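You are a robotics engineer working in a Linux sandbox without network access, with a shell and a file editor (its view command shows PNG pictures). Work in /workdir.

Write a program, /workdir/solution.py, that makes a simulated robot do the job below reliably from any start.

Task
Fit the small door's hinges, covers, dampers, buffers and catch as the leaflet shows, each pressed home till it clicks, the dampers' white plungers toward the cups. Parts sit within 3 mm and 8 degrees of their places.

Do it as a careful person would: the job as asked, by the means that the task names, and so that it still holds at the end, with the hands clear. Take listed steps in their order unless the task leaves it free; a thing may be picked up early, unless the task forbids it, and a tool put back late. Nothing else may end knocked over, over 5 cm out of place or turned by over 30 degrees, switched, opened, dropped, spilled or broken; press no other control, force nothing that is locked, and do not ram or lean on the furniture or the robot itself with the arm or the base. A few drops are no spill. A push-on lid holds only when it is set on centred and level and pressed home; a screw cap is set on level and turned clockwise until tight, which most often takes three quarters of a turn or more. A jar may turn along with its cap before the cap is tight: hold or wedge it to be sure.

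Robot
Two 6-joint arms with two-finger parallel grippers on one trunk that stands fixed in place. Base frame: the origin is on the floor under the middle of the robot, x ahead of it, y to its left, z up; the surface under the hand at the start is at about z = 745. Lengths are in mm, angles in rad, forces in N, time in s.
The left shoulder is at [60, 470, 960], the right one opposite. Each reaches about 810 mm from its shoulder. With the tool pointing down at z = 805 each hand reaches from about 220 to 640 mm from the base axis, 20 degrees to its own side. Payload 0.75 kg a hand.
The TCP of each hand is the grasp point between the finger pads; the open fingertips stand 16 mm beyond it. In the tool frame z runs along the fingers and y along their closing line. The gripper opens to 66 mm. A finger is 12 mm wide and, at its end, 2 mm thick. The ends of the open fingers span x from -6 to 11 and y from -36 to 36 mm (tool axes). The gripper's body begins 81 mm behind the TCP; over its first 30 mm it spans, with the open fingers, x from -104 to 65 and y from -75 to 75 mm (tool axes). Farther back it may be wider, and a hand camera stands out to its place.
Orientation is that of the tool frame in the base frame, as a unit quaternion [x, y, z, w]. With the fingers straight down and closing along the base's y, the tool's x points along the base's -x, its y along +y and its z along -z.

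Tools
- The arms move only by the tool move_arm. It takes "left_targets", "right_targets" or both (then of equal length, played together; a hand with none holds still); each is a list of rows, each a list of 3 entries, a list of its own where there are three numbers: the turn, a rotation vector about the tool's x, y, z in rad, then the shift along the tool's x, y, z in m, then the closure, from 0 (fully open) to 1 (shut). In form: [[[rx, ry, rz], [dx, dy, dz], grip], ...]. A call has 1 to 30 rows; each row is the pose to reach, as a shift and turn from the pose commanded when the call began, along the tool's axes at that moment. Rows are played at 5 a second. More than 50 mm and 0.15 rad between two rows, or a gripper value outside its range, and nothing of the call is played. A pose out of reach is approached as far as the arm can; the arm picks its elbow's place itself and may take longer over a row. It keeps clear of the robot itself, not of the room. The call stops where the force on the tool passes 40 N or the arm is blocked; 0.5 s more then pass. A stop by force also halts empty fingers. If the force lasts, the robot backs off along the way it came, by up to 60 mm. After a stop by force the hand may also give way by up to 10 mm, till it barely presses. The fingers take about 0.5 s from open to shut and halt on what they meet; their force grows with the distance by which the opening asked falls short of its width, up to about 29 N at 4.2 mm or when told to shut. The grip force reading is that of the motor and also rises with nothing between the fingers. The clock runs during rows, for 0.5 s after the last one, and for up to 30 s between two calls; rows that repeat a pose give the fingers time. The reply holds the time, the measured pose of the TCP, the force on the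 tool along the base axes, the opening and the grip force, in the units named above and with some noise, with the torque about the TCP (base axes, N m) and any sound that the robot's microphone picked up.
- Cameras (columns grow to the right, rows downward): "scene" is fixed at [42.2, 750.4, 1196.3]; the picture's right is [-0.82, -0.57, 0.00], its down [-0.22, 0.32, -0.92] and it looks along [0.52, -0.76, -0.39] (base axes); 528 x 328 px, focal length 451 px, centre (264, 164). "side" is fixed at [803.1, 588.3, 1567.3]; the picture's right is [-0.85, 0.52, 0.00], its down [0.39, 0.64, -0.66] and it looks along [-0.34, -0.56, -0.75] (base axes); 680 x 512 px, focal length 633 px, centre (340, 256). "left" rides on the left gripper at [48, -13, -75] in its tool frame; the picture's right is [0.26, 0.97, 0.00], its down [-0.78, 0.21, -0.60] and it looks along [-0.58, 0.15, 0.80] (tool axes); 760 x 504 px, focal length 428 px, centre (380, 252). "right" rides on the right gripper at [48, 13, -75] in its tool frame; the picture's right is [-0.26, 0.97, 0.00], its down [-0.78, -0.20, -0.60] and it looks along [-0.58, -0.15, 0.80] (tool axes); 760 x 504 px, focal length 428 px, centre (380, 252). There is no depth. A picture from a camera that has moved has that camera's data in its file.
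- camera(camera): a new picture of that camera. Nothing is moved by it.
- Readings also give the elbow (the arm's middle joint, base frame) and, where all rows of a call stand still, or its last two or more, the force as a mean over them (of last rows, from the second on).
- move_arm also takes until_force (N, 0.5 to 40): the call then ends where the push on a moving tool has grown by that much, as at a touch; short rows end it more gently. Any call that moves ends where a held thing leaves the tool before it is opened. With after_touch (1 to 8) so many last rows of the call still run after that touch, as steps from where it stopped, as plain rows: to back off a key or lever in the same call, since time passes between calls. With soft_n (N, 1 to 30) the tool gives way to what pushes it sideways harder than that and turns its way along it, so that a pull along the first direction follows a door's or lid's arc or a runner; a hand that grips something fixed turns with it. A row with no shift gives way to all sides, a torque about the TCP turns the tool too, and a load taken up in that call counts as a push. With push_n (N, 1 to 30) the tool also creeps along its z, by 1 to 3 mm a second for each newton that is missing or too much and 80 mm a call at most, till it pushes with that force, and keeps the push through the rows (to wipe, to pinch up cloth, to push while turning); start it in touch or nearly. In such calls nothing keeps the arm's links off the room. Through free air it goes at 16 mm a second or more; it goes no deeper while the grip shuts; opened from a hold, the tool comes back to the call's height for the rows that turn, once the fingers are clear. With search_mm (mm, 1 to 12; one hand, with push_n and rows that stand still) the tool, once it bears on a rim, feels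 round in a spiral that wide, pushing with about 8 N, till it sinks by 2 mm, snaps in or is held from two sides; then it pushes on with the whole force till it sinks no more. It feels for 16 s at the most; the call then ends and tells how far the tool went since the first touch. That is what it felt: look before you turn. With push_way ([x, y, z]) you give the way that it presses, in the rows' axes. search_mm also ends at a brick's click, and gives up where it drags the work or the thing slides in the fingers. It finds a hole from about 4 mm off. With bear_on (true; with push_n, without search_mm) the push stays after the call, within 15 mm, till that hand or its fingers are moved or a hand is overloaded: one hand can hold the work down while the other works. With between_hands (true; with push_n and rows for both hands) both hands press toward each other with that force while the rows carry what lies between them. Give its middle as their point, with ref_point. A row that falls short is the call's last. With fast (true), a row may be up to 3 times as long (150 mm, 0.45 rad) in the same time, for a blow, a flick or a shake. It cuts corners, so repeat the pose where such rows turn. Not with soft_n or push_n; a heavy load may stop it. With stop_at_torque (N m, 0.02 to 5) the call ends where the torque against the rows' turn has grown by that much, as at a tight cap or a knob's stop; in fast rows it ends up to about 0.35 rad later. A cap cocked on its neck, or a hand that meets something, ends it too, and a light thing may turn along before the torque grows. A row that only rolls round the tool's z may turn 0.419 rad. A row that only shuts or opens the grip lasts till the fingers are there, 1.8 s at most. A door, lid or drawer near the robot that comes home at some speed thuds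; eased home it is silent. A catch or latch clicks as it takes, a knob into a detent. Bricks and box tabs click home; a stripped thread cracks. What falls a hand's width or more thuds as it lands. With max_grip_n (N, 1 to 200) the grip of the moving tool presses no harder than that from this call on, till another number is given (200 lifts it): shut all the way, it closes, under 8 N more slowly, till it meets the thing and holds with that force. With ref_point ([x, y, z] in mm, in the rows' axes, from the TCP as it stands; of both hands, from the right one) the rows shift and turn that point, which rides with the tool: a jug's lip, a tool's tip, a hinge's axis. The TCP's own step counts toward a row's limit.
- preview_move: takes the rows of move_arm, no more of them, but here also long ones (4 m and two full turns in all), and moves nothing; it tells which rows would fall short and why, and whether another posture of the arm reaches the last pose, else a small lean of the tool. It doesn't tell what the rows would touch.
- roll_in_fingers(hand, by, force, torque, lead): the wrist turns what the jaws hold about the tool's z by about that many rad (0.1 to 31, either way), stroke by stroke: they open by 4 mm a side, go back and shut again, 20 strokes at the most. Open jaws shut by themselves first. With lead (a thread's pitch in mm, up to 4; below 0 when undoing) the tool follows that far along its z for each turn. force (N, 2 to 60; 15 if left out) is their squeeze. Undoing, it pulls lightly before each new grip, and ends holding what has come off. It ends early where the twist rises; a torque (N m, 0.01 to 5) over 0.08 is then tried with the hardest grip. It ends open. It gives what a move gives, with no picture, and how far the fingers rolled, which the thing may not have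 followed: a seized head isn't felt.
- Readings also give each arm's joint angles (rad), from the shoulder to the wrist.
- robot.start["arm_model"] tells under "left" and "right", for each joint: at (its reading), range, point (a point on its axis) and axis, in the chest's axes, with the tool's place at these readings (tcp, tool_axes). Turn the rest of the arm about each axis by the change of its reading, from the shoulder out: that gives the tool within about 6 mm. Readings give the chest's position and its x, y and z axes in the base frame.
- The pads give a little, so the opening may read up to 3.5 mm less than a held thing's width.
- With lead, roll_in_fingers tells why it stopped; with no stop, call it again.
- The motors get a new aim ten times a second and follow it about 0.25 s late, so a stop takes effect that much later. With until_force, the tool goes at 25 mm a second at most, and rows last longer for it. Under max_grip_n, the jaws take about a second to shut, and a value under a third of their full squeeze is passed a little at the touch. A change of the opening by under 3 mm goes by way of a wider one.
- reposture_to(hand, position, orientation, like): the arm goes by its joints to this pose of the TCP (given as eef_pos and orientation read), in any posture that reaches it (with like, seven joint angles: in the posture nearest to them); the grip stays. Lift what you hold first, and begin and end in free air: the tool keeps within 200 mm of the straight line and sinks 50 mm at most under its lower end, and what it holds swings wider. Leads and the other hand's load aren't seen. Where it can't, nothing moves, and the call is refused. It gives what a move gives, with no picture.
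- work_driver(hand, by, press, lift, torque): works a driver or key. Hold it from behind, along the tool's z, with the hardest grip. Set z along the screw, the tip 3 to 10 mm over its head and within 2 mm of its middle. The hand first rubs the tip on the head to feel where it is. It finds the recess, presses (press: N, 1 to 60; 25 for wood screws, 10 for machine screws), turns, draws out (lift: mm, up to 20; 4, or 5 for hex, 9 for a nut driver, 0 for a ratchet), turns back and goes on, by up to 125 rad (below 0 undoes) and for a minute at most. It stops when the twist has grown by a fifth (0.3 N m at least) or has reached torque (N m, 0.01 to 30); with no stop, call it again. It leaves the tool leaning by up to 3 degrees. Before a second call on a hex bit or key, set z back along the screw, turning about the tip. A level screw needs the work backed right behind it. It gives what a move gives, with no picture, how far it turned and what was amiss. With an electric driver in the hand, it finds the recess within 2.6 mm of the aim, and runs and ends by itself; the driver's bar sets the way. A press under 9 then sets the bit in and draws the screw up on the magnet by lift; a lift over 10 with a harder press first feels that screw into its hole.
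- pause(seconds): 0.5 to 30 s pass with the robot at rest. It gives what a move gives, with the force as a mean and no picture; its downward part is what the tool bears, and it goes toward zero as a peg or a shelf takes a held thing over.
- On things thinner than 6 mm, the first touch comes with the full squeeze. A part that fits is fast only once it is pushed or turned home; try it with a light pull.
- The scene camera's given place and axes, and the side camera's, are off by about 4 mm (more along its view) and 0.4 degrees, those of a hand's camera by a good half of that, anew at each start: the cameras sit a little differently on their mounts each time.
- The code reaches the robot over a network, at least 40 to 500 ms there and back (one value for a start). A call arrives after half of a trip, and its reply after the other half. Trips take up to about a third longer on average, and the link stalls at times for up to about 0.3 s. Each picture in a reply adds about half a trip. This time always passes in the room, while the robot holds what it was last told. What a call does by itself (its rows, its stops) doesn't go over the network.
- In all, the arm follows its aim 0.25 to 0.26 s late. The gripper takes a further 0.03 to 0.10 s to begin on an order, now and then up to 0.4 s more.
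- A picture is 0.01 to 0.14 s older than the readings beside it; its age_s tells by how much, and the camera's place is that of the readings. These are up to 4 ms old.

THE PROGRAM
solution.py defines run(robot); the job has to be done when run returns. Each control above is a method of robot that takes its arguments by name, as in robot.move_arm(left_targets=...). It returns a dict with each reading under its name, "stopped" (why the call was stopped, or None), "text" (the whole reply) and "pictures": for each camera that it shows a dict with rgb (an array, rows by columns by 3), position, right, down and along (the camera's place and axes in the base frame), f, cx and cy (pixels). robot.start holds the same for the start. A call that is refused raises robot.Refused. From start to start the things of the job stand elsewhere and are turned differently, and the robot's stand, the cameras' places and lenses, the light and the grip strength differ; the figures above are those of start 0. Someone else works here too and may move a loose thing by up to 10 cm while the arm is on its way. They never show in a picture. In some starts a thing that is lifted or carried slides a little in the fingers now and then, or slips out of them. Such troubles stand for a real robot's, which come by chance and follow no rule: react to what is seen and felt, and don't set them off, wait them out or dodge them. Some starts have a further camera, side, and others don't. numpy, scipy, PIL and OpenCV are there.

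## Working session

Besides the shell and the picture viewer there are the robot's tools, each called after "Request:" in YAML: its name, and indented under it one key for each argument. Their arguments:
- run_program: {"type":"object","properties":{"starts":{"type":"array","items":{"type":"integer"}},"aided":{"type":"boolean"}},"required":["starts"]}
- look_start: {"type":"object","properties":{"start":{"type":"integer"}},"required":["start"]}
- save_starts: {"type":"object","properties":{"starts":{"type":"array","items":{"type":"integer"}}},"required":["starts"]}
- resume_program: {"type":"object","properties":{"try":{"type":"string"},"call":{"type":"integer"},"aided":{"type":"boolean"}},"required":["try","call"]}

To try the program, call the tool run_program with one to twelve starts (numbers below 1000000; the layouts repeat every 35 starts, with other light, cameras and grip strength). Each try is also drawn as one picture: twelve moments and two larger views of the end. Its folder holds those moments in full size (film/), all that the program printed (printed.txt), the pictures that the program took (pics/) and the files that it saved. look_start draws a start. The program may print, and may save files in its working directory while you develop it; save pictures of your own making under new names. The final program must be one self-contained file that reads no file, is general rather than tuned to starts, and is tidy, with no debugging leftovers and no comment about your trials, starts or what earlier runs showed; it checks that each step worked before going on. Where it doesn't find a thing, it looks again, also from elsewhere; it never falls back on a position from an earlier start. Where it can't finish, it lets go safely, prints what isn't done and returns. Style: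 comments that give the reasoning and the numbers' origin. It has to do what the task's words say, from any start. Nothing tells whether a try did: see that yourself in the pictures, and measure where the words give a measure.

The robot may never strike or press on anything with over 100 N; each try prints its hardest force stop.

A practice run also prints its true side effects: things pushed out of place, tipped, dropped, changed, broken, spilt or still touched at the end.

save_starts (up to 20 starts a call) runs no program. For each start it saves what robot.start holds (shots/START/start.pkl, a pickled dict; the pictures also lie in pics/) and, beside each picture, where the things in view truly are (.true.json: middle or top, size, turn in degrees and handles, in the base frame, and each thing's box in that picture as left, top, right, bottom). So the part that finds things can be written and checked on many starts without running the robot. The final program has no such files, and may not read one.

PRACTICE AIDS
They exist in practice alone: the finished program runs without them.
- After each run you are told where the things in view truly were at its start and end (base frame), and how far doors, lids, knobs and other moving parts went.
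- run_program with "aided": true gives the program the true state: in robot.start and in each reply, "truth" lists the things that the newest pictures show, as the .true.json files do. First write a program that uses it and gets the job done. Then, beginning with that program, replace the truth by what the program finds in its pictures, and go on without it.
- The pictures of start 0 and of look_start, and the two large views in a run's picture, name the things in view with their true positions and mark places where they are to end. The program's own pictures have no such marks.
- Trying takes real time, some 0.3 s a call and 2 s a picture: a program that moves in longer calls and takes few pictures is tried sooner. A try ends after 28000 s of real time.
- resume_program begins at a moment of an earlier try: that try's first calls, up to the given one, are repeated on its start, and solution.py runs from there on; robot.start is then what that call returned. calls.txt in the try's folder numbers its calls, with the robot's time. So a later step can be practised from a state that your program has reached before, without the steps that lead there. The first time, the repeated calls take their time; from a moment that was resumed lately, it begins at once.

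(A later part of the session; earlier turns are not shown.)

```bash
cd /workdir; ls runs/043_start155/pics/*.png | sort -t/ -k4 -n | sed 's/.*\///;s/.png//' | tr '\n' ' ' | cut -c1-2500; sed -n 1,260p src/i_job.py
```

```text
000_left 000_right 000_scene 000_side 004_left 007_left 009_left 012_left 014_left 017_left 021_right 023_right 026_right 028_right 031_right 033_right 036_left 038_left 042_left 046_left 076_left 077_right 107_left 108_right 110_right 114_right 117_right 121_right 148_left 150_left 153_left 155_left 157_left 159_left 164_right 166_right 168_right 171_right 173_right 175_right 177_right 179_right 182_right 185_right 188_right 192_left 194_left 197_left 199_left 201_left 203_left 207_right 209_right 211_right 213_right 215_right 217_right 220_right 222_right 224_right 228_right 230_right 234_left 237_left 239_left 241_left 243_left 245_left 248_right 251_right 253_right 255_right 257_right 259_right 261_right 264_right 267_right 270_right 272_right 277_left 279_left 281_left 283_left 285_left 287_left 291_right 293_right 295_right 297_right 299_right 301_right 303_right 305_right 308_right 312_right 314_right 318_right 349_right 353_right 355_right 358_left 360_left 362_left 364_left 366_left 369_left 373_right 375_right 377_right 379_right 381_right 383_right 385_right 387_right 390_right 393_right 396_right 400_left 402_left 404_left 406_left 409_left 411_left 414_right 416_right 418_right 420_right 422_right 424_right 426_right 428_right 432_left 434_left 436_left 438_left 440_left 442_left 445_right 447_right 449_right 451_right 453_right 456_right 458_left 460_left 462_left 464_left 466_left 468_left 472_right 474_right 476_right 478_right 480_right 482_right 485_right 487_right 490_right 494_left 496_left 498_left 500_left 502_left 504_left 507_right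 509_right 511_right 513_right 515_right 517_right 519_right 522_right 525_left 527_left 529_left 531_left 533_left 535_left 539_right 541_right 543_right 545_right 547_right 549_right 552_right 555_right 559_right 562_left 564_left 566_left 568_left 570_left 572_left 574_left 577_right 579_right 581_right 583_right 585_right 587_right 590_right 592_right 594_right 598_right 601_left 603_left 605_left 607_left 610_left 612_left 615_right 617_right 619_right 621_right 623_right 625_right 627_right 629_right 631_right 633_right 638_right 641_left 643_left 645_left 647_left 649_left 651_left 654_right 656_right 658_right 660_right 662_right 664_right 666_right 668_right 671_left 675_left 677_left 681_left 683_left 685_left 687_left 689_left 691_left 693_left 696_right 698_right 700_right 702_right 704_right 706_right 708_right 712_left 714_left 716_left 718_left 720_left 722_left 725_right 727_right 729_right


# ----------------------------------------------------------------- the job

class Move:
    """One carry: the arm, its grasp and the skew with which it takes the part, and the tool's poses at both ends.

    Without a target the part is just put somewhere else, in the hope that it lies better there.
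    """

    def __init__(self, cost, arm, grasp, skew, source, target, seating):
        self.cost, self.arm, self.grasp, self.skew = cost, arm, grasp, skew
        self.source, self.target, self.seating = source, target, seating


class Job(Cell):
    """Planning the carries, and making them."""

    CARRY = 6.      # the cost of setting a part down and taking it up again
    # The attitudes in which a part may be set down: its direction that points up, the cost,
    # and whether it settles so even if it is let go of 20 degrees askew.
    RESTS = {HINGE: [(HINGE.rests[0], 0, True)], COVER: [(Z, 0, True)],
             DAMPER: [(Z, 0, True), (Y, 0, True), (-Y, 0, True), (X, 3, False)],
             BUFFER: [(X, 0, True), (Z, 1.5, False)],
             CATCH: [(CATCH.rests[2], 0, True), (X, .5, True), (Z, .5, False)]}
    # N: parts snap at 5 to 10, and slide in the fingers from 14 on. From 15 on, a push on a hinge's arm
    # (or on its damper) levers the hinge out again.
    PUSH = 12
    # Where the shut fingertips press on a part that stands in its seat, and how hard at the most.
    CROWN = {HINGE: ((10, 0, 1.5), 22), COVER: ((0, 0, 5.6), 20), DAMPER: ((4, 0, 13.2), 13),
             BUFFER: ((0, 0, 9.5), 20), CATCH: ((0, 0, 9), 20)}

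    ELBOW_ROOM = .06      # rad that the joints should have left at a seat: pressing takes about that of the shoulder
    FAR = 660             # mm from the shoulder, beyond which the hand has to lean outward and has few grasps left
    PATIENCE = 24         # steps for one seat; turning a part over takes three

    def __init__(self, robot, jig, leaflet):
        super().__init__(robot, jig, leaflet)
        self.first_jig = jig

    def spots(self, part):
        """Free, flat places to set a part down on: three before the door, and one beyond each end of the board."""
        relief, size = self.relief(part), max(part.kind.radius, 32)
        others = np.array([p.middle[:2] for p in self.parts if p is not part] + [[1e3, 0]])
        places = np.array([(x, y, TABLE) for x in range(-265, 1, 10) for y in range(-480, 481, 20)], float)
        merit = np.minimum(norm(places[:, None, :2] - others).min(1), 130)
        merit -= 1e3 * (relief.gap(places[:, None], 40) < -.1)
        front, end = BOARD_BOX[0] - 12 - size, BOARD_BOX[3] + 30 + size
        return [places[(merit - norm((places[:, :2] - wanted) * [.6, .3])).argmax()]
                for wanted in ((front, -220), (front, 0), (front, 220), (-80, -end), (-80, end))]

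    def placings(self, part):
        """The poses in which the part may be set down, with their costs and whether they may be askew."""
        kind, relief, found = part.kind, self.relief(part), []
        for spot, (up, cost, askew) in itertools.product(self.spots(part), self.RESTS[kind]):
            for yaw in range(0, 1 if kind.axial and up[2] == 1 else 360, 30):
                R = turn(Z, yaw) @ frame(up, [1, .01, .02]).T
                T = pose(R, spot - [*(R @ kind.middle)[:2], (kind.corners @ R[2]).min()])
                if relief.gap(apply(T, kind.skin[::20]), 6) > -.5:
                    found.append((T, cost, askew))
        return found

    def plan(self, part, seat, aside=False):
        """The first carry of the cheapest way into the seat, with up to three stops on the table; or None.

        With aside, that first carry is to end on the table.
        """
        kind, grasps, relief = part.kind, GRASPS[part.kind], self.relief(part)

        def options(T, wanted=True, skew=np.eye(4)):
            """Costs and tool poses of all grasps at T, for one arm after the other."""
            found = [grasp_costs(arm, kind, T, relief, wanted, skew) for arm in self.arms]
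            return np.array([f[0] for f in found]), np.array([f[1] for f in found])

        def best(ends):
            """An end gives, for each arm and grasp, the cost from the carry's end on and the tool's pose there."""
            starts, later = np.array([take[0] for take in takes]), np.array([end[0] for end in ends])
            costs = starts.min(0) + grasps.costs + later.min(0)
            side, grasp = i = np.unravel_index(costs.argmin(), costs.shape)
            (_, sources, skew), (_, targets, seating) = takes[starts.argmin(0)[i]], ends[later.argmin(0)[i]]
            return Move(costs[i], self.arms[side], grasp, skew, sources[i], targets and targets(side, grasp), seating)

        def stop(costs, tools, askew):
            """The costs of setting the part down at a placing, square or askew, and the tool's pose for that."""
            extra = np.where(askew or grasps.ASKEW == 0, .6 * np.abs(grasps.ASKEW), np.inf)
            costs = costs[:, grasps.neighbours] + extra[:, None]
            swung = costs.argmin(1)
            return costs.min(1), lambda side, grasp: tools[side, grasps.neighbours[swung[side, grasp], grasp]]

        takes = [(*options(part.pose), np.eye(4))]
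        # The fingertips may come down on the door a little early, for a part in a hole can be let go of and poked.
        early = shift(0, 0, 0 if kind is COVER else 1)
        seating, targets = options(early @ seat, grasps.seating > 0)
        ends = [(seating + (np.inf if aside else 0), lambda *i: inv(early) @ targets[i], True)]
        if best(ends).cost > self.CARRY + 2:
            placings = self.placings(part)
            tables = [options(T) for T, _, _ in placings]
            stops = [stop(*table, askew) for table, (_, _, askew) in zip(tables, placings)]
            price = self.CARRY + np.array([cost for _, cost, _ in placings])[:, None, None]
            taking, leaving = (np.array([costs for costs, _ in each]) for each in (tables, stops))
            onward = seating
            for _ in range(3):
                rest = price + (taking + grasps.costs + onward).min((1, 2), keepdims=True)      # from each placing on
                onward = np.minimum(seating, (leaving + rest).min(0))
            ends += [(costs + later, tools, False) for (costs, tools), later in zip(stops, rest)]
            if best(ends).cost > 2 * self.CARRY:
                for skew, cost in SKEWS:
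                    costs, tools = options(part.pose, skew=skew)
                    takes.append((costs + cost, tools, skew))
            if np.isfinite(seating).any():
                # The last resort is to tip it as far upright as may be, on its far end, and to let it topple.
                ways = grasps.tools[:, :3, 2]
                ahead = ((kind.middle - grasps.tools[:, :3, 3]) * ways).sum(1)
                ends.append((np.tile(55 + angle(ways, -kind.rests[0]) / 7 - ahead / 10, (2, 1)), None, False))
        move = best(ends)
        return move if np.isfinite(move.cost) else None

    def refit(self, part, views):
        """The best fit of a part near where it was last seen."""
        kind = part.kind
        guesses = [part.pose]
        for seat in self.seats:      # near a seat it may be home, or stand cocked in it
            if seat.kind is kind and alike(kind, seat.pose, part.pose, 10, 30):
                home = aligned(kind, seat.pose, part.pose)
                guesses += [home] + [home @ shift(0, 0, 3) @ pose(rot(tilt)) for tilt in circle(0, 0, 0, .25, 6)]
        fit = max((Fit(kind, guess, views, (2, 2, 1.4, 1, .7, .5)) for guess in guesses), key=lambda fit: fit.merit)
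        if fit.share < kind.plain + .1 or kind.axial:
            aloft = max(jig_distance(apply(part.pose, kind.corners)).min(), 0) + 6
            found = search(kind, views, part.middle, .5 * kind.radius + 6, aloft)
            fit = max(fit, found or fit, key=lambda fit: fit.merit)
        if kind is COVER:
            fit = lay_flat(fit, views, part.pose, self.relief(part))
        self.note('located', kind.name, round(fit.share, 2), fit.matched.round(), np.round(apart(kind, fit.pose, part.pose), 1), fit.pose)
        if fit.share < kind.plain - .15 or fit.shown < 2.5:
            part.lost = True
            raise Setback(f'the {kind.name} is not where it was')
        return fit

    def shut(self, arm, width, over=2.):
        """Shuts the fingers gently on something this wide; False if they end otherwise. The pads give by 3.5 mm.

        A step under 3 mm would go by way of a wider opening.
        """
        arm.set_grip(*np.maximum(np.arange(arm.opening - 3.5, width - 8, -3.5), 0), 0, 0)
        self.note('closed', arm.opening, width)
        return -4.5 < arm.opening - width < over

    def pick(self, part, move, views):
        arm, kind, tool = move.arm, part.kind, move.source
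        width, relief = GRASPS[kind].widths[move.grasp], self.relief(part)
        spare = next((s for s in (14, 10, 7) if relief.gap(apply(tool, finger_points(width + s)), 2) > .7), 5)
        # The fingers come down along the part's sides, which need not be upright.
        across = (tool @ inv(move.skew))[:3, 1]
        slant = across * [1, 1, 0] * across[2] / (across[2] ** 2 - 1)
        arm.tried.append(tool)
        arm.set_grip(width + spare)
        self.travel(arm, shift(30 * Z + 20 * slant) @ tool)
        # A last look: someone may have moved it meanwhile.
        fit = Fit(kind, part.pose, views + [self.look(arm, part)], (1.4, 1, .5))
        self.note('last look', fit.matched.round(), fit.total.round(), inv(part.pose) @ fit.pose)
        if fit.matched[-1] < .35 * fit.total[-1] - 3:
            raise Setback(f'the {kind.name} has moved')
        tool, part.pose = fit.pose @ inv(part.pose) @ tool, fit.pose
        self.heard.clear()
        arrived = arm.lower(tool, within=min(.15 * spare, 1.2), level=.8, slant=slant)
        if not arrived and (arm.tool() - tool)[2, 3] > 2.5:
            raise Setback(f'the fingers met something over the {kind.name}')
        for _ in range(4):      # the joints run on a little after each step
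            arm.relax()
            off = apply(arm.tool(), NIP) - apply(tool, NIP)
            if abs(off[2]) < 1 and norm(off[:2]) < 2:
                break
            arm.lower(tool, within=1.2, level=.8, slant=slant)
        if not self.shut(arm, width, 2 + 15 * norm(rotvec(move.skew[:3, :3]))):
            raise Setback(f'the fingers missed the {kind.name}')
        # The fingers have centred the part between them, whatever their own error was.
        error = inv(arm.tool()) @ tool
        arm.load, arm.hold = part, shift(error[:3, 3] * [1, 0, 1]) @ inv(GRASPS[kind].tools[move.grasp])
        part.pokes, part.fast = 0, False
        arm.line(shift(0, 0, 15) @ arm.tool(), 5)
        self.check_grip(arm)

    def find_hold(self, arm, eyes, trusting=True):
        """Measures how the part sits in the fingers, where it may have slid; False if it is not seen there."""
        self.check_grip(arm)
        part, kind = arm.load, arm.load.kind
        views, reaches = self.looks(eyes, part), (3, 2, 1.4, 1, .7, .5)
        part.pose = arm.tool() @ arm.hold
        # The pads leave it free to slide along them and to swing about the closing line.
        carry = adjoint(inv(arm.hold) @ shift(NIP))
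        firm = carry @ spread([.6, 1, .6], .4) @ carry.T
        slid = carry @ spread([1.5, 8, 1.5], [2.5, .8, 2.5]) @ carry.T
        fit = Fit(kind, part.pose, views, reaches, (part.pose, slid))
        if fit.share < kind.plain:
            guesses = [arm.tool() @ shift(NIP + [x, 0, z]) @ pose(turn(Y, swing)) @ shift(-NIP) @ arm.hold
                       for x in (-5, 0, 5) for z in (-4, 0, 4, 8) for swing in (-30, -15, 0, 15, 30)]
            fit = max([fit] + [Fit(kind, g, views, reaches, (g, slid)) for g in guesses], key=lambda fit: fit.merit)
            fit = Fit(kind, fit.pose, views, reaches[1:], (fit.pose, slid))
        self.note('hold', kind.name, (fit.matched / (fit.total + 1e-9)).round(2), fit.total.round(), inv(part.pose) @ fit.pose, np.sqrt(fit.doubt.diagonal()[3:]), arm.opening)
        if trusting:      # unless the pictures speak against it, it still sits as it was taken
            unmoved = Fit(kind, part.pose, views, reaches[2:], (part.pose, firm))
            self.note('firm', (unmoved.matched / (unmoved.total + 1e-9)).round(2), inv(part.pose) @ unmoved.pose)
            fit = unmoved if unmoved.share > fit.share - .04 else fit
        seen = fit.share > kind.plain - .2
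        if seen:
            part.pose, arm.hold = fit.pose, inv(arm.tool()) @ fit.pose
        return seen

    def let_go(self, arm):
        """Opens the fingers a little and lifts the hand off.

        Any move before they are open could pull a part out, and so could small steps of the fingers, which bounce.
        """
        if arm.load:
            arm.load.pose, arm.load = arm.tool() @ arm.hold, None
        arm.set_grip(*[arm.opening + 10] * 2)
        arm.relax()
        arm.line(shift(0, 0, 25) @ arm.tool(), 6)

    def hand_cost(self, arm, tools, leeway=1., least=.02):
        """What it costs to have the loaded hand there; its fingers may reach too low by leeway mm."""
        return posture_cost(arm, tools, least) + crowding_cost(
            self.relief(), shift(0, 0, leeway) @ tools, np.full(len(tools), arm.opening - 2))

    def grounded(self, arm, tools):
        """These poses, raised or lowered till the held part or a fingertip is on the table."""
        points = np.r_[apply(arm.hold, arm.load.kind.corners), finger_points(arm.opening)]
        tools = tools.copy()
        tools[..., 2, 3] += TABLE - apply(tools, points)[..., 2].min(-1)
        return tools

    def set_down(self, arm, tool):
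        """Puts the held part on the table, with the hand at about this pose."""
        goal = tool @ arm.hold
        self.travel(arm, shift(0, 0, 25) @ tool)
        self.find_hold(arm, [arm])
        # A part that has slid is set down as it now sits, unless the hand can follow it.
        following = self.grounded(arm, goal @ inv(arm.hold))
        tool = following if np.isfinite(self.hand_cost(arm, following[None]))[0] else self.grounded(arm, tool)
        self.heard.clear()
        arm.lower(tool, short=-1.5, within=2)
        self.let_go(arm)

    def put_away(self, arm):
        """Sets the held part on a free spot, as nearly upright as the hand can turn it, or else in another rest."""
        kind = arm.load.kind
        tools = self.grounded(arm, np.array([
            pose(upright(lean, toward, roll), spot) for spot in self.spots(arm.load)
            for lean in (0, 10, 20, 30, 40, 48, 55) for toward in range(0, 360, 30) for roll in range(0, 360, 30)]))
        tilts = np.arccos(np.clip((tools @ arm.hold)[:, 2, :3] @ kind.rests.T, -1, 1))
        tilts = 6 * np.minimum(tilts[:, 0], 1.5 + tilts.min(1))
        best = np.argsort(posture_cost(arm, tools, .03) + tilts)[:1500]
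        costs = self.hand_cost(arm, tools[best], least=.03) + tilts[best]
        costs[self.relief().gap(apply(tools[best] @ arm.hold, kind.skin[::40]), 6) < -.5] = np.inf
        if not np.isfinite(costs).any():
            raise Setback('no place to set it down')
        arm.tried.append(tools[best[costs.argmin()]])
        self.set_down(arm, arm.tried[-1])

    def aim_at(self, arm, seat):
```

View /workdir/runs/043_start155/film.png

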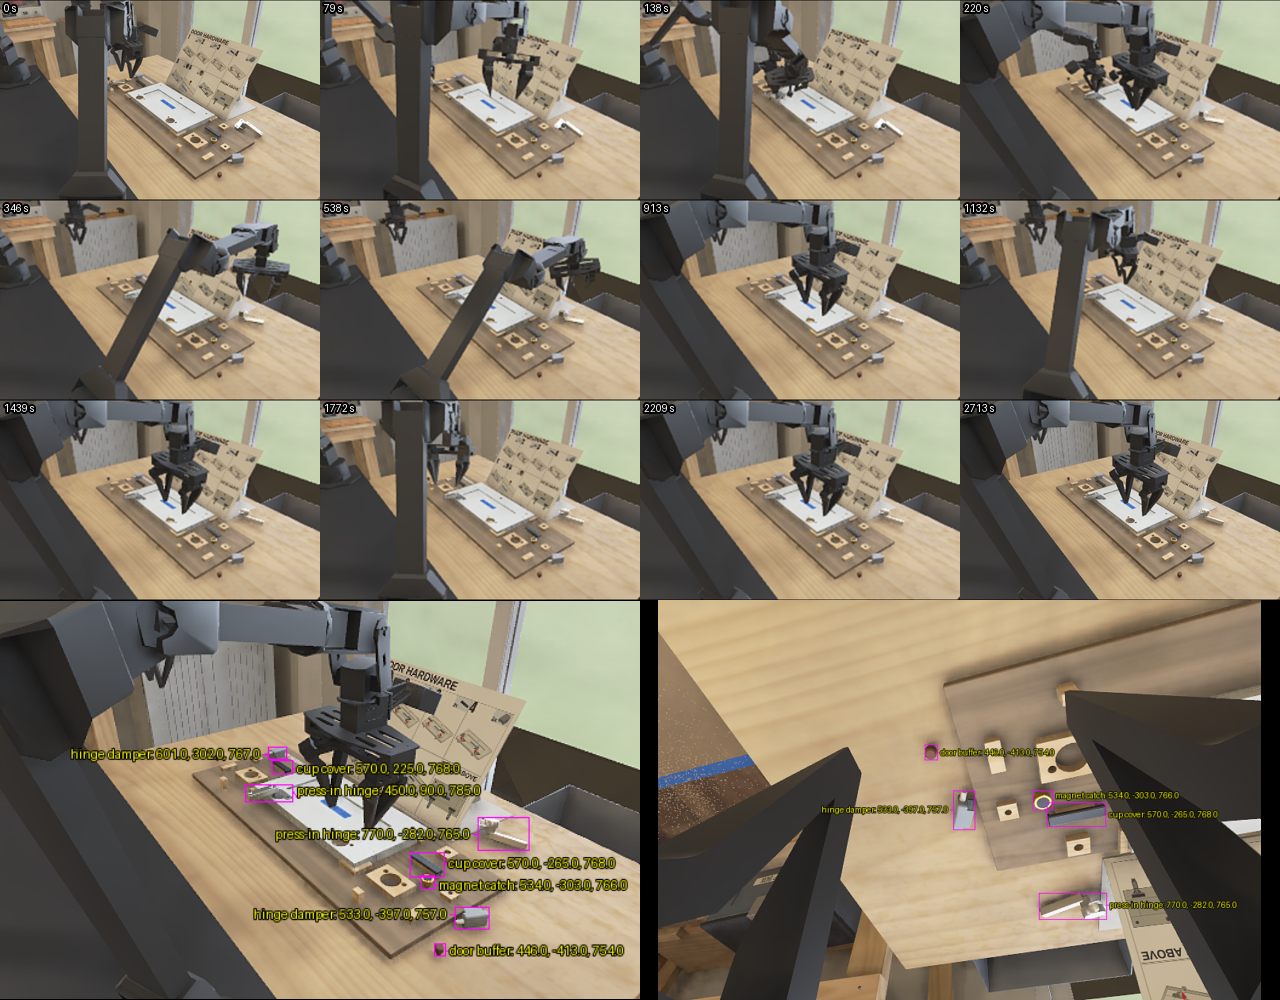

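```bash
cd /workdir && sed -n '318,470p' src/i_job.py; python3 mont.py v/c155.png 3 0.55 $(for n in 110_right 121_right 182_right 185_right 188_right 228_right 312_right 314_right 318_right 349_right 390_right 393_right; do echo runs/043_start155/pics/$n.png; done)
```

```text
            raise Setback(f'the {kind.name} does not enter')
        self.let_go(arm)
        self.examine(part, seat, eyes, self.heard == {'snap'})

    def fingering(self, point):
        """The easiest way to set shut fingertips on this point: the arm, the tool's pose and its tip; or None."""
        corners, choices, costs = finger_points(0), [], []
        corners = corners[corners[:, 2] == FINGER_TIP]
        for arm in self.arms:
            turns = [upright(lean, arm.bearing(point) + swing, roll)
                     for lean in range(0, 61, 3) for swing in (-25, 0, 25) for roll in range(-90, 91, 30)]
            tips = [corners[corners @ R[2] < (corners @ R[2]).min() + .6].mean(0) for R in turns]
            tools = np.array([pose(R, point - R @ tip) for R, tip in zip(turns, tips)])
            choices += [(arm, tool, tip) for tool, tip in zip(tools, tips)]
            costs += list(posture_cost(arm, shift(0, 0, -2) @ tools, .005) + 2 * tools[:, 2, 0] ** 2 +
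                          crowding_cost(self.relief(), shift(0, 0, 3) @ tools, np.zeros(len(tools))))
        return choices[np.argmin(costs)] if np.isfinite(costs).any() else None

    def touch(self, arm, tool, tip):
        """Brings the shut fingertips down on what they are to press."""
        self.note('poke', arm.name, angle(tool[:3, 2], -Z).round(), tip, apply(tool, tip))
        arm.tried.append(tool)
        arm.open_wide()
        self.travel(arm, shift(0, 0, 25) @ tool)
        self.look(arm)
        arm.set_grip(0, 0)
        self.heard.clear()
        if arm.lower(tool, tip, 2, .7):
            arm.lower(tool, tip, -1, 1.2)

    def rake(self, part):
        """Drags a part out of a tight place, or from the end of the reach, by its top; False if it cannot."""
        radius, middle, ground = part.kind.radius, part.middle, self.relief(part)
        ways = np.arange(0, 90, 4)[:, None, None] * circle(0, 0, 0, 1, 24)
        skins = apply(part.pose, part.kind.skin[::15]) + ways[:, :, None]
        far = np.min([norm(arm.toward(middle + ways)) for arm in self.arms], 0) - self.FAR
        tight = sum(ground.gap(skins, margin) < -1.5 for margin in (3, 6, 12, 20))
        costs = np.maximum(far + 60, 0) + 12 * tight + .25 * norm(ways)
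        costs[1:][np.cumsum(ground.gap(skins[1:], 0) < -1.5, 0) > 0] = np.inf      # it would meet something
        way = ways[np.unravel_index(costs.argmin(), costs.shape)]
        # Pressed on the rear of its top, the part slides; pressed in front, it rolls over, which also moves it on.
        tops = middle + np.r_[np.zeros((1, 3)), circle(0, 0, 0, .3 * radius, 12)]
        tops[:, 2] -= self.relief().gap(tops[:, None], 0)
        tops = tops[(tops[:, 2] > middle[2]) & (self.relief().gap(tops[:, None], 1) > -1.5)]
        found = costs.min() < costs[0, 0] - 6 and next(
            filter(None, map(self.fingering, tops[np.argsort(tops @ way)])), None)
        if not found:
            return False
        arm, tool, tip = found
        part.rakes += 1
        self.touch(arm, tool, tip)
        arm.press(tip, 5)
        part.pose = shift(arm.draw(way, 4)) @ part.pose
        arm.line(shift(0, 0, 25) @ arm.tool(), 6)
        return True

    def poke(self, part, seat):
        """Presses a part that stands in its seat with the shut fingertips."""
        crown, most = self.CROWN[part.kind]
        crown = apply(part.pose, np.array(crown))
        crown[2] -= min(self.relief().gap(crown[None], 1) + 1, 0)      # a hinge may already wear its cover
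        part.pokes += 1
        found = self.fingering(crown)
        if not found:
            raise Setback(f'no way to press the {part.kind.name}')
        arm, tool, tip = found
        self.touch(arm, tool, tip)
        arm.press(tip, most, through=part.kind is COVER)      # the hinge under a cover may be loose too
        pressed = arm.force[2] > .8 * most and norm((apply(arm.tool(), tip) - crown)[:2]) < 4
        self.note('poked', self.heard, apply(arm.tool(), tip) - crown, arm.force)
        arm.relax()
        arm.line(shift(0, 0, 25) @ arm.tool(), 6)
        self.examine(part, seat, [], self.heard == {'snap'}, pressed)
        if part.pokes == 2 and not part.fast:
            part.refusals += 1
            if part.kind is COVER and part.refusals % 2 == 0:      # then its long lip is on the wrong side
                part.pose = part.pose @ half_turn(COVER, Z)

    def examine(self, part, seat, eyes, snapped, pressed=False):
        """Looks whether a part is home.

        A snap is not always heard; one that has not snapped springs back by 1.3 mm, however hard it was pressed.
        """
        kind, goal = part.kind, aligned(part.kind, seat.pose, part.pose)

        def seated(views):
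            return Fit(kind, goal, views, (3, 2, 1.4, 1, .7, .5), (goal, spread(6, 3)))

        fit = seated(self.looks(eyes, part)) if len(eyes) > 1 else None
        if fit is None or fit.share < kind.plain:
            views = self.inspect(apply(goal, kind.middle), part)
            fit = seated(views)
            if fit.share < kind.plain - .08:
                self.note('not seated?', round(fit.share, 2), inv(goal) @ fit.pose)
                fit = self.refit(part, views)
        part.pose = fit.pose
        proud = part.pose[2, 3] - seat.pose[2, 3]
        part.fast = alike(kind, part.pose, seat.pose, 3, 6) and (snapped or (pressed and proud < .7))
        self.note('RESULT', kind.name, part.fast, self.heard, (fit.matched / (fit.total + 1e-9)).round(2), inv(aligned(kind, seat.pose, part.pose)) @ part.pose)

    def standing(self, seat):
        """The part that stands in this seat, pressed home or not; or None."""
        for part in self.parts:
            if part.kind is seat.kind and not part.lost and all(part is not arm.load for arm in self.arms):
                off = (part.pose - seat.pose)[:3, 3]
                entered = norm(off[:2]) < 2.5 and off[2] < max(part.kind.depth - 2, 2.5)
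                straight = apart(part.kind, part.pose, seat.pose)[1] < (25 if part.kind.axial else 14)
                if (part.fast and norm(off) < 10) or (entered and straight):
                    return part
        return None

    def pull_nearer(self, seat):
        """Slides the jig a little toward the nearer arm if this seat is at the very end of its reach.

        The hand takes the post at that end of the board and pulls straight away from the jig's middle.
        Each mm frees 0.006 rad. The jig may end 50 mm from where it was; 38 leave room for the error.
        """
        grasps = GRASPS[seat.kind]
        tools = likenesses(seat.kind, seat.pose)[:, None] @ grasps.tools[grasps.seating > 0]
        rooms = [arm.room(arm.solve(tools[tools[..., 2, 2] < -.6])).max() for arm in self.arms]
        self.note('room', np.round(rooms, 3))
        wanted = min((2 * self.ELBOW_ROOM - max(rooms)) / .006, 38 - norm((self.jig - self.first_jig)[:2, 3]))
        if max(rooms) > self.ELBOW_ROOM or wanted < 8:
            return
        arm = self.arms[np.argmax(rooms)]
        post, width = np.array([-139.9, arm.side * 245, -5]), 16.
        tools = np.array([pose(R, post - R @ NIP) for R in (upright(lean) for lean in range(-30, 31, 10))])
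        costs = posture_cost(arm, tools) + crowding_cost(self.relief(), tools, np.full(len(tools), width + 6))
        if not np.isfinite(costs).any():
            return
        tool, way = tools[costs.argmin()], unit((post - [-25, 0, 0]) * [1, 1, 0])
        arm.set_grip(width + 10)
        self.travel(arm, shift(0, 0, 30) @ tool)
        self.look(arm)
        self.heard.clear()
        if not (arm.lower(tool, within=1, level=2) and self.shut(arm, width)):
            raise Setback('the fingers missed the post')
        self.jig_slid(shift(arm.draw(wanted * way)))
        self.let_go(arm)
        self.shaken = True
        self.inspect(post + [70, 0, 0])

    def loose(self, seat):
        """The parts that stand in no other seat than this."""
        taken = [self.standing(other) for other in self.seats if other is not seat]
        return [part for part in self.parts if not part.lost and part not in taken]

    def carry(self, seat):
        """One carry toward filling this seat."""
        kind = seat.kind
        self.pull_nearer(seat)
        # First comes what is in the way, or could not be taken any more once the seat is filled.
        outline = apply(seat.pose, kind.skin[::40])[:, None, :2]
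```

View /workdir/v/c155.png

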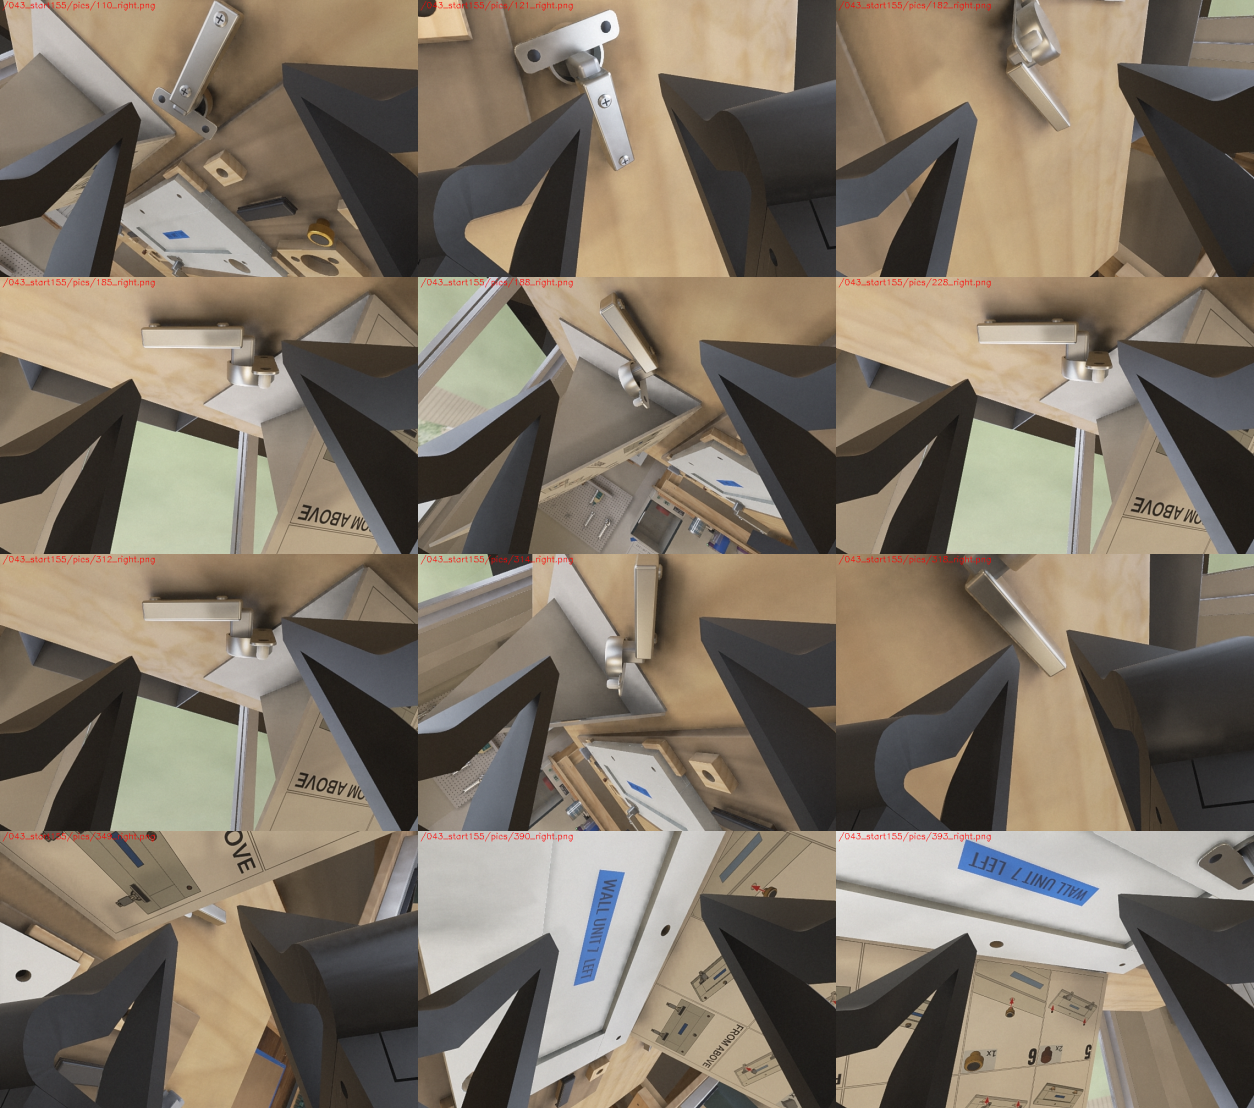

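```bash
cd /workdir && cat src/f_plan.py
```

```text
# ---------------------------------------------------------------- planning

def finger_points(opening):
    points = []
    for back in np.r_[0:12:2, 12:30:3, 30:78:8]:
        x0, x1, inner, outer = finger_section(FINGER_TIP - back)
        points += [(x, opening / 2 + y, FINGER_TIP - back) for x in np.linspace(x0, x1, 5) for y in (inner, outer)]
    points = np.r_[points, [(x, opening / 2 + y, z) for x, z in ((28.5, -52), (20, -41)) for y in (5, 18, 30)]]
    return np.r_[points, points * [1, -1, 1]]


# The gripper's body as the task gives it, the camera in front of it and the wrist behind it.
BODY = Shape()
for size in ((-104, 65, -75, 75, -111, -81), (40, 62, -25, 25, -81, -70), (-50, 45, -45, 45, -230, -111)):
    BODY.solid(box(*size))
BODY_POINTS = np.array([(x, y, -81) for x in np.linspace(-104, 65, 13) for y in np.linspace(-75, 75, 11)
                        if x in (-104, 65) or abs(y) == 75 or abs(y) < 1] +
                       list(np.vstack(BODY.solids)) + list(box(-104, 45, -45, 45, -150, -150)))


class Part:
    def __init__(self, kind, T):
        self.kind, self.pose = kind, T
        self.lost = self.fast = False      # not where it was last seen; snapped into a seat
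        self.pokes = 0                     # how often it has been pressed since it was put down
        self.refusals = 0                  # how often it stood in its seat and could not be pressed home
        self.rakes = 0                     # how often it has been dragged nearer
        self.shifts = 0                    # how often it was to be moved out of another part's way

    @property
    def middle(self):
        return apply(self.pose, self.kind.middle)


class Relief:
    """Height map (1 mm cells) of the robot's platform, the jig, the leaflet and these parts."""

    CORNER, SIZE = np.array([-450, -650]), np.array([900, 1300])

    def __init__(self, jig, leaflet, parts):
        heights = np.full(self.SIZE, TABLE, 'f4')
        x, y = np.ogrid[:self.SIZE[0], :self.SIZE[1]]
        x, y = x + self.CORNER[0], y + self.CORNER[1]
        # The robot's own platform and its arms' stands, as preview_move shows them.
        ahead, aside = (row[0] * x + row[1] * y + row[3] for row in jig[:2])
        heights[ahead < 236] = 850 - jig[2, 3]
        heights[(ahead < 225) & (np.abs(np.abs(aside) - 470) < 115)] = 970 - jig[2, 3]
        for x0, x1, y0, y1, _, top in JIG_BOXES:
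            (i, j), (k, l) = np.round([[x0, y0], [x1, y1]] - self.CORNER).astype(int)
            heights[i:k + 1, j:l + 1] = np.maximum(heights[i:k + 1, j:l + 1], top)
        for hx, hy, r, floor in WIDE_HOLES:
            heights[np.hypot(x - hx, np.abs(y) - hy) < r - .5] = floor
        # The card, 8 mm larger all round for the doubt in its place, and its stand behind it.
        x, y = x - leaflet[0, 3], y - leaflet[1, 3]
        c, s = leaflet[1, 1], -leaflet[0, 1]
        behind, aside = c * x + s * y + 8, np.abs(c * y - s * x)
        heights = np.maximum(heights, TABLE + np.minimum(behind * 1.73, 275) * (aside < 218) * (behind < 225))
        for part in parts:
            points = apply(part.pose, part.kind.skin)
            np.maximum.at(heights, self.cells(points), points[:, 2])
        self.widened = {0: heights.astype('f4')}

    def cells(self, points):
        cell = np.clip((points[..., :2] - self.CORNER + .5).astype(int), 0, self.SIZE - 1)
        return cell[..., 0], cell[..., 1]

    def gap(self, points, margin):
        """The least height of each set of points over all that lies within margin mm sideways."""
        if margin not in self.widened:
            form = cv2.MORPH_RECT if margin > 6 else cv2.MORPH_ELLIPSE
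            self.widened[margin] = cv2.dilate(self.widened[0], cv2.getStructuringElement(form, (2 * margin + 1,) * 2))
        return (points[..., 2] - self.widened[margin][self.cells(points)]).min(-1)


class Grasps:
    """The ways to hold a kind of part: tool poses in its frame, with their widths and costs.

    A family gives the closing line, the width there, the point to pinch, how far
    the tips may reach past it, its cost, and the most that the tool may lean from
    the part's upright when seating it (None: only good for turning it over).
    """

    ASKEW = np.arange(-4, 5)      # in steps of 5 degrees

    def __init__(self, *families):
        tools, rows, neighbours = [], [], []
        for across, width, point, depths, cost, most in families:
            order = np.arange(72 * 2 * len(depths))
            neighbours.append(len(tools) + np.array([np.roll(order, k * 2 * len(depths)) for k in self.ASKEW]))
            for pitch, flip, depth in itertools.product(np.arange(-180, 180, 5), (1, -1), depths):
                way = turn(across, pitch) @ (X if across[2] else -Z)
                R = frame(way, np.cross(flip * across, way))
                tools.append(pose(R, point + depth * way - R @ NIP))
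                rows.append((width, cost + .3 * (max(depths) - depth), most is not None and abs(pitch) <= most))
        self.tools = np.array(tools)
        self.widths, self.costs, self.seating = np.array(rows).T
        self.neighbours = np.hstack(neighbours)      # the same grasps, swung by ASKEW about the closing line


GRASPS = {
    HINGE: Grasps((Y, 17.7, (-20, 0, 18), (4,), 0, 45), (Y, 17.7, (-34, 0, 18), (4,), 1, 45),
                  (Y, 17.7, (-55, 0, 18), (4,), 3, None), (Z, 13.8, (-38, 0, 19), (3,), 3, None)),
    COVER: Grasps(*[(X, 16.8, (0, y, 3.6), (-.8, 0, .8, 1.6), 0, 35) for y in (-20, 20)],
                  *[(X, 16.8, (0, y, .6), (0, 1.5), 2, None) for y in (-20, 20)], (Z, 6.3, (0, 0, 2.4), (3,), 3, None)),
    DAMPER: Grasps((Y, 24.4, (0, 0, 6), (1, 4), 0, 55), (X, 52, (6, 0, 7.2), (1, 3), 2, None)),
    BUFFER: Grasps((Y, 13.5, (0, 0, 4.4), (1, 2, 3), 0, 55)),
    CATCH: Grasps((Y, 20.5, (0, 0, 4), (.5, 1.5, 2.5), 0, 55))}


# A loose part is light, so shutting fingers turn it till it lies flat on their pads: the hand
# may come skewed to it, about the tool's x or z. These are such skews, with their costs.
SKEWS = [(shift(NIP - 2 * Z) @ pose(turn(X, x) @ turn(Z, z)) @ shift(2 * Z - NIP), 3 + np.hypot(x, z) / 5)
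         for x, z in [(15, 0), (-15, 0), (30, 0), (-30, 0), (0, 22), (0, -22), *itertools.product((18, -18), repeat=2)]]


def likenesses(kind, T):
    """The poses that are as good as T."""
    if kind.axial and abs(T[2, 2]) < .99:      # begin with the y axis level
        T = pose(frame(T[:3, 2], Z), T[:3, 3])
    return np.array([T @ pose(turn(Z, yaw)) for yaw in range(0, 360 if kind.axial else 1, 10)])


def aligned(kind, seat, T):
    """Of the poses that a part may have in this seat, the one nearest to T."""
    if kind.axial:
        return pose(turn(unit(np.cross(T[:3, 2], Z)), angle(T[:3, 2], Z)) @ T[:3, :3], seat[:3, 3])
    return seat


def posture_cost(arm, tools, least=.02):
    """What it costs the arm to hold the tool so (a stack of poses); infinite within least rad of its limits.

    The hand's height scatters by about 1 mm over the elbow's bend (rad), so a stretched arm costs more.
    So does a pose that was tried before: it would not be wanted again, had it worked.
    """
    joints = arm.solve(tools)
    room = arm.room(joints)
    lean = np.degrees(np.arccos(np.clip(-tools[..., 2, 2], -1, 1)))
    cost = (lean / 40) ** 2 + 1.5 * np.exp(-np.abs(room) / .12) + (.5 / np.maximum(joints[..., 2], .3)) ** 3
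    for tried in arm.tried:
        cost += 2 * np.exp(-np.square((tools - tried)[..., :3, :] / [.6, .6, .6, 25]).sum((-1, -2)))
    return np.where((room > least) & (lean < 62 - 200 * least), cost, np.inf)


def crowding_cost(relief, tools, widths):
    """What it costs to have the hand there, shut and opened a little; infinite where it would touch."""
    cost = np.where(relief.gap(apply(tools, BODY_POINTS), 8) > 5, 0, np.inf)
    for width in np.unique(widths):
        i = np.nonzero((widths == width) & np.isfinite(cost))[0]
        points = apply(tools[i], finger_points(width + 4))
        for margin, gap, price in ((1, .7, np.inf), (1, 1.3, .4), (1, 2, .5), (3, .7, 2.5), (5, .7, 1)):
            cost[i] += np.where(relief.gap(points, margin) < gap, price, 0)
    return cost


def grasp_costs(arm, kind, T, relief, wanted, skew):
    """For each wanted grasp of a part at T: its least cost, and the tool's pose for that."""
    grasps = GRASPS[kind]
    tools = likenesses(kind, T)[:, None] @ (grasps.tools @ skew)
    costs = np.full(tools.shape[:2], np.inf)
    i = np.nonzero((tools[..., 2, 2] < -.5) & (np.abs(tools[..., 2, 1]) < .84) & wanted)
    costs[i] = posture_cost(arm, tools[i]) + 6 * tools[i][:, 2, 1] ** 2
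    i = np.nonzero(np.isfinite(costs))
    costs[i] += np.where(arm.room(arm.solve(shift(0, 0, 25) @ tools[i])) > 0, 0, np.inf)
    costs[i] += crowding_cost(relief, tools[i], grasps.widths[i[1]])
    return costs.min(0), tools[costs.argmin(0), np.arange(len(grasps.tools))]


def arm_balls(arm, joints):
    """Balls (middles in the jig's frame, radii) that contain the forearm and the hand."""
    tool = arm.tool(joints)
    hand = apply(tool, np.array([(0, 0, -5), (0, 0, -45), (0, 0, -105), (-70, 0, -105), (0, 0, -190)]))
    slope = np.sin(joints[1])
    elbow = apply(arm.to_jig, arm.shoulder + arm.links[0] * np.array(
        [slope * np.cos(joints[0]), slope * np.sin(joints[0]), np.cos(joints[1])]))
    return np.r_[hand, np.linspace(hand[-1], elbow, 5)[1:]], np.array([40, 60, 85, 50, 55, 50, 50, 50, 55])


def balls_gap(first, second):
    return (norm(first[0][:, None] - second[0]) - first[1][:, None] - second[1]).min()
```

```bash
cd /workdir && sed -n '470,515p' src/i_job.py; cat dev/restore.py; cat dev/lib.py | head -70; cat /tmp/r.sh; ls /tmp/s | tr '\n' ' ' | cut -c1-1500; cat /tmp/s/cfg2.py
```

```text
        outline = apply(seat.pose, kind.skin[::40])[:, None, :2]
        near = [p for p in self.loose(seat) if norm(outline - apply(p.pose, p.kind.skin[::40])[:, :2]).min() < 15]
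        strays = [p for p in near if p.kind is not kind and p.shifts < 2]
        parts = strays[:1] or [p for p in near if p.kind is kind] or [p for p in self.loose(seat) if p.kind is kind]
        if not parts:
            raise Setback(f'no {kind.name} is in sight')
        place = next(s for s in self.undone() if s.kind is strays[0].kind).pose if strays else seat.pose
        moves = [self.plan(part, place) for part in parts * (len(parts) > 1)]
        part = parts[np.argmin([move.cost if move else 1e3 + self.dice.random() for move in moves] or 0)]
        part.shifts += bool(strays)
        views = self.inspect(part.middle, part)
        part.pose = self.refit(part, views).pose
        if part is self.standing(seat) and part.pokes < 2:      # it only has to be pressed
            return
        move = self.plan(part, place, bool(strays))
        far = min(norm(arm.toward(part.middle)) for arm in self.arms) > self.FAR
        awkward = move is None or far and (move.target is None or not np.allclose(move.skew, np.eye(4)))
        if awkward and part.rakes < 4 and self.rake(part):
            return
        if move is None:
            part.lost = True      # perhaps it was taken for something that it is not
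            raise Setback(f'no way to take the {part.kind.name}')
        self.note('move', part.kind.name, move.arm.name, round(move.cost, 1), move.seating, move.grasp, 'skew', np.degrees(rotvec(move.skew[:3, :3])).round(), 'leans', angle(move.source[:3, 2], -Z).round(), move.target is not None and angle(move.target[:3, 2], -Z).round())
        self.pick(part, move, views)
        if move.target is None:
            return self.put_away(move.arm)
        grasps = GRASPS[part.kind]
        tool = move.target @ inv(move.arm.hold @ grasps.tools[move.grasp])
        if move.seating:
            self.insert(move.arm, seat, tool, grasps.widths[move.grasp])
        else:
            self.set_down(move.arm, tool)

    def free_hands(self):
        """After a setback: what is still held is put away, and the hands are lifted clear."""
        for arm in self.arms:
            try:
                self.check_grip(arm)
                if arm.load:
                    self.put_away(arm)
            except Setback as setback:
                self.note('in free_hands', setback)
                if arm.load:      # down as far as it goes, wherever that is
                    self.heard.clear()
                    arm.lower(shift(0, 0, -self.headroom(arm, arm.tool())) @ arm.tool(), within=3)
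            if arm.load or arm.grip > .95:
from tp import *
import json,dbg
def run(robot):
    sys.stdout=open('log.txt','w',1)
    cfg=json.load(open('/workdir/dev/exp.json')); n=int(os.getcwd().split('start')[-1].split('_')[0])
    d=f"/workdir/runs/{cfg['run']:03d}_start{n}"; print('layout',n%35)
    c=offline(n%35); Cell.note=dbg.note; c.robot=robot; c.reply=robot.start
    S=[s for s in pickle.load(open(d+'/steps.pkl','rb')) if s[8]<robot.start['time_s']+.3]
    L=[l for l in pickle.load(open(d+'/views.pkl','rb')) if l['n']<=cfg['view']]
    for a in c.arms:
        a.sightings,a.errors,a.local=[],np.zeros(18),np.eye(4)
        for l in L:
            if l['h']==a.name and l['located'] and l['matched']>60: a.lens=l['lens']; a.learn(l['joints'],l['pose'],l['doubt'])
        a.aim=[s for s in S if s[0]==a.name][-1][5]; a.grip=1-a.opening/66
    K={k.name:k for k in KINDS.values()}
    c.parts=[Part(K[k],T) for k,T in L[-1]['parts']]
    for s in c.seats:
        p=c.standing(s)
        if p: p.fast=True
    left,right=c.arms
    def nearest(kind,p): return min((q for q in c.parts if q.kind is kind),key=lambda q:norm(q.middle-p))
    try: exec(cfg['code'],dict(globals(),**locals()))
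    finally: dump(); label('end')
import glob,sys
_src=''.join(open(f).read() for f in sorted(glob.glob('/workdir/src/[a-z]_*.py')))
import linecache; linecache.cache['SOL']=(len(_src),None,_src.splitlines(True),'SOL')
exec(compile(_src,'SOL','exec'))
np.set_printoptions(precision=2,suppress=True,linewidth=170)
import pickle,json,time,os
sys.path.insert(0,'/workdir'); from mont import mont
def start(s): return pickle.load(open(f'/workdir/shots/{s%35}/start.pkl','rb'))
def truth(s):
    th={}
    for f in glob.glob(f'/workdir/shots/{s%35}/pics/*.true.json'):
        for t in json.load(open(f))['things']: th[(t['name'],tuple(t['centre']))]=t
    return list(th.values())
def door(s):
    c=np.mean([t['centre'] for t in truth(s) if t['name']=='cup cover'],0); return np.array([c[0]-17,c[1],776.])
def draw(v,items,sc=1,col=(255,0,0),blockers=()):
    im=cv2.resize(v.rgb,None,fx=sc,fy=sc,interpolation=cv2.INTER_CUBIC)
    for shape,T in items:
        for p in (v.samples(shape,T,blockers)[1]+.5)*sc-.5: cv2.circle(im,tuple(int(a) for a in p*16),10 if sc<2 else 14,col,-1,cv2.LINE_AA,4)
    return im[...,::-1].copy()
def save(name,ims,cols,sc=1): cv2.imwrite(f'/workdir/v/{name}.png',mont(ims,cols,sc))
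def rundir(r): return glob.glob("/workdir/runs/%03d_start%s"%(tuple(r) if isinstance(r,tuple) else (r,"*")))[0]
def views(r,sel=None):
    V=[]
    for d in pickle.load(open(rundir(r)+'/views.pkl','rb')):
        if sel is not None and not (sel(d) if callable(sel) else d['n'] in sel): continue
        v=View(dict(rgb=cv2.imread(rundir(r)+f"/v{d['n']:03d}.png")[...,::-1].copy(),f=d['f'],cx=380,cy=252,along=Z,right=X,position=Z))
        v.pose,v.doubt,v.d,v.located=d['pose'],d['doubt'],d,d['located']; v.paint(v.free,finger_shape(d['opening']),inv(d['lens']),0,7); V.append(v)
    return V
def overlay(v):
    im=draw(v,[(JIG,inv(v.pose))]); im[v.free==0]//=2; im[v.free==0,1]+=60; cv2.putText(im,f"{v.d['n']} {v.d['label']}",(4,22),0,.8,(0,0,255),2); return im
RUNS=[(8,s) for s in(1,2,3,4,6,9,11,17,20,23,25,28)]+[(7,5)]
def crop(v,p,r,size=160,items=(),blockers=()):
    Q=apply(inv(v.pose),np.array(p,float)); c=v.pixels(Q); sc=size/2/(r*v.focal/Q[2]); M=np.array([[sc,0,size/2-sc*c[0]],[0,sc,size/2-sc*c[1]]])
    im=cv2.warpAffine(v.rgb[...,::-1],M,(size,size),flags=cv2.INTER_CUBIC)
    for sh,T in items:
        for q in v.samples(sh,T,blockers)[1]: cv2.circle(im,tuple(int(a*16) for a in M@np.r_[q,1]),10,(0,0,255),-1,cv2.LINE_AA,4)
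    return im
def closeups(kind):
    for r in RUNS:
        V=views(r,lambda d:d['label'].startswith(kind))
        for i in range(0,len(V),3):
            a=V[i].d['label'].split(); yield r,V[i:i+3],np.array(a[1:4],float),float(a[4]),float(a[5])
#!/bin/bash
cd /workdir/dev; OMP_NUM_THREADS=1 PYTHONPATH=$PYTHONPATH:/workdir/dev python3 "$@"
b.py cfg.py cfg2.py e2.py e3.py e4.py e5.py e6.py pop1.py pop2.py t10.py t11.py t12.py t13.py t14.py t7.py t8.py t9.py 
import json,sys
json.dump(dict(run=int(sys.argv[1]),view=int(sys.argv[2]),code=sys.stdin.read()),open('/workdir/dev/exp.json','w'))
```

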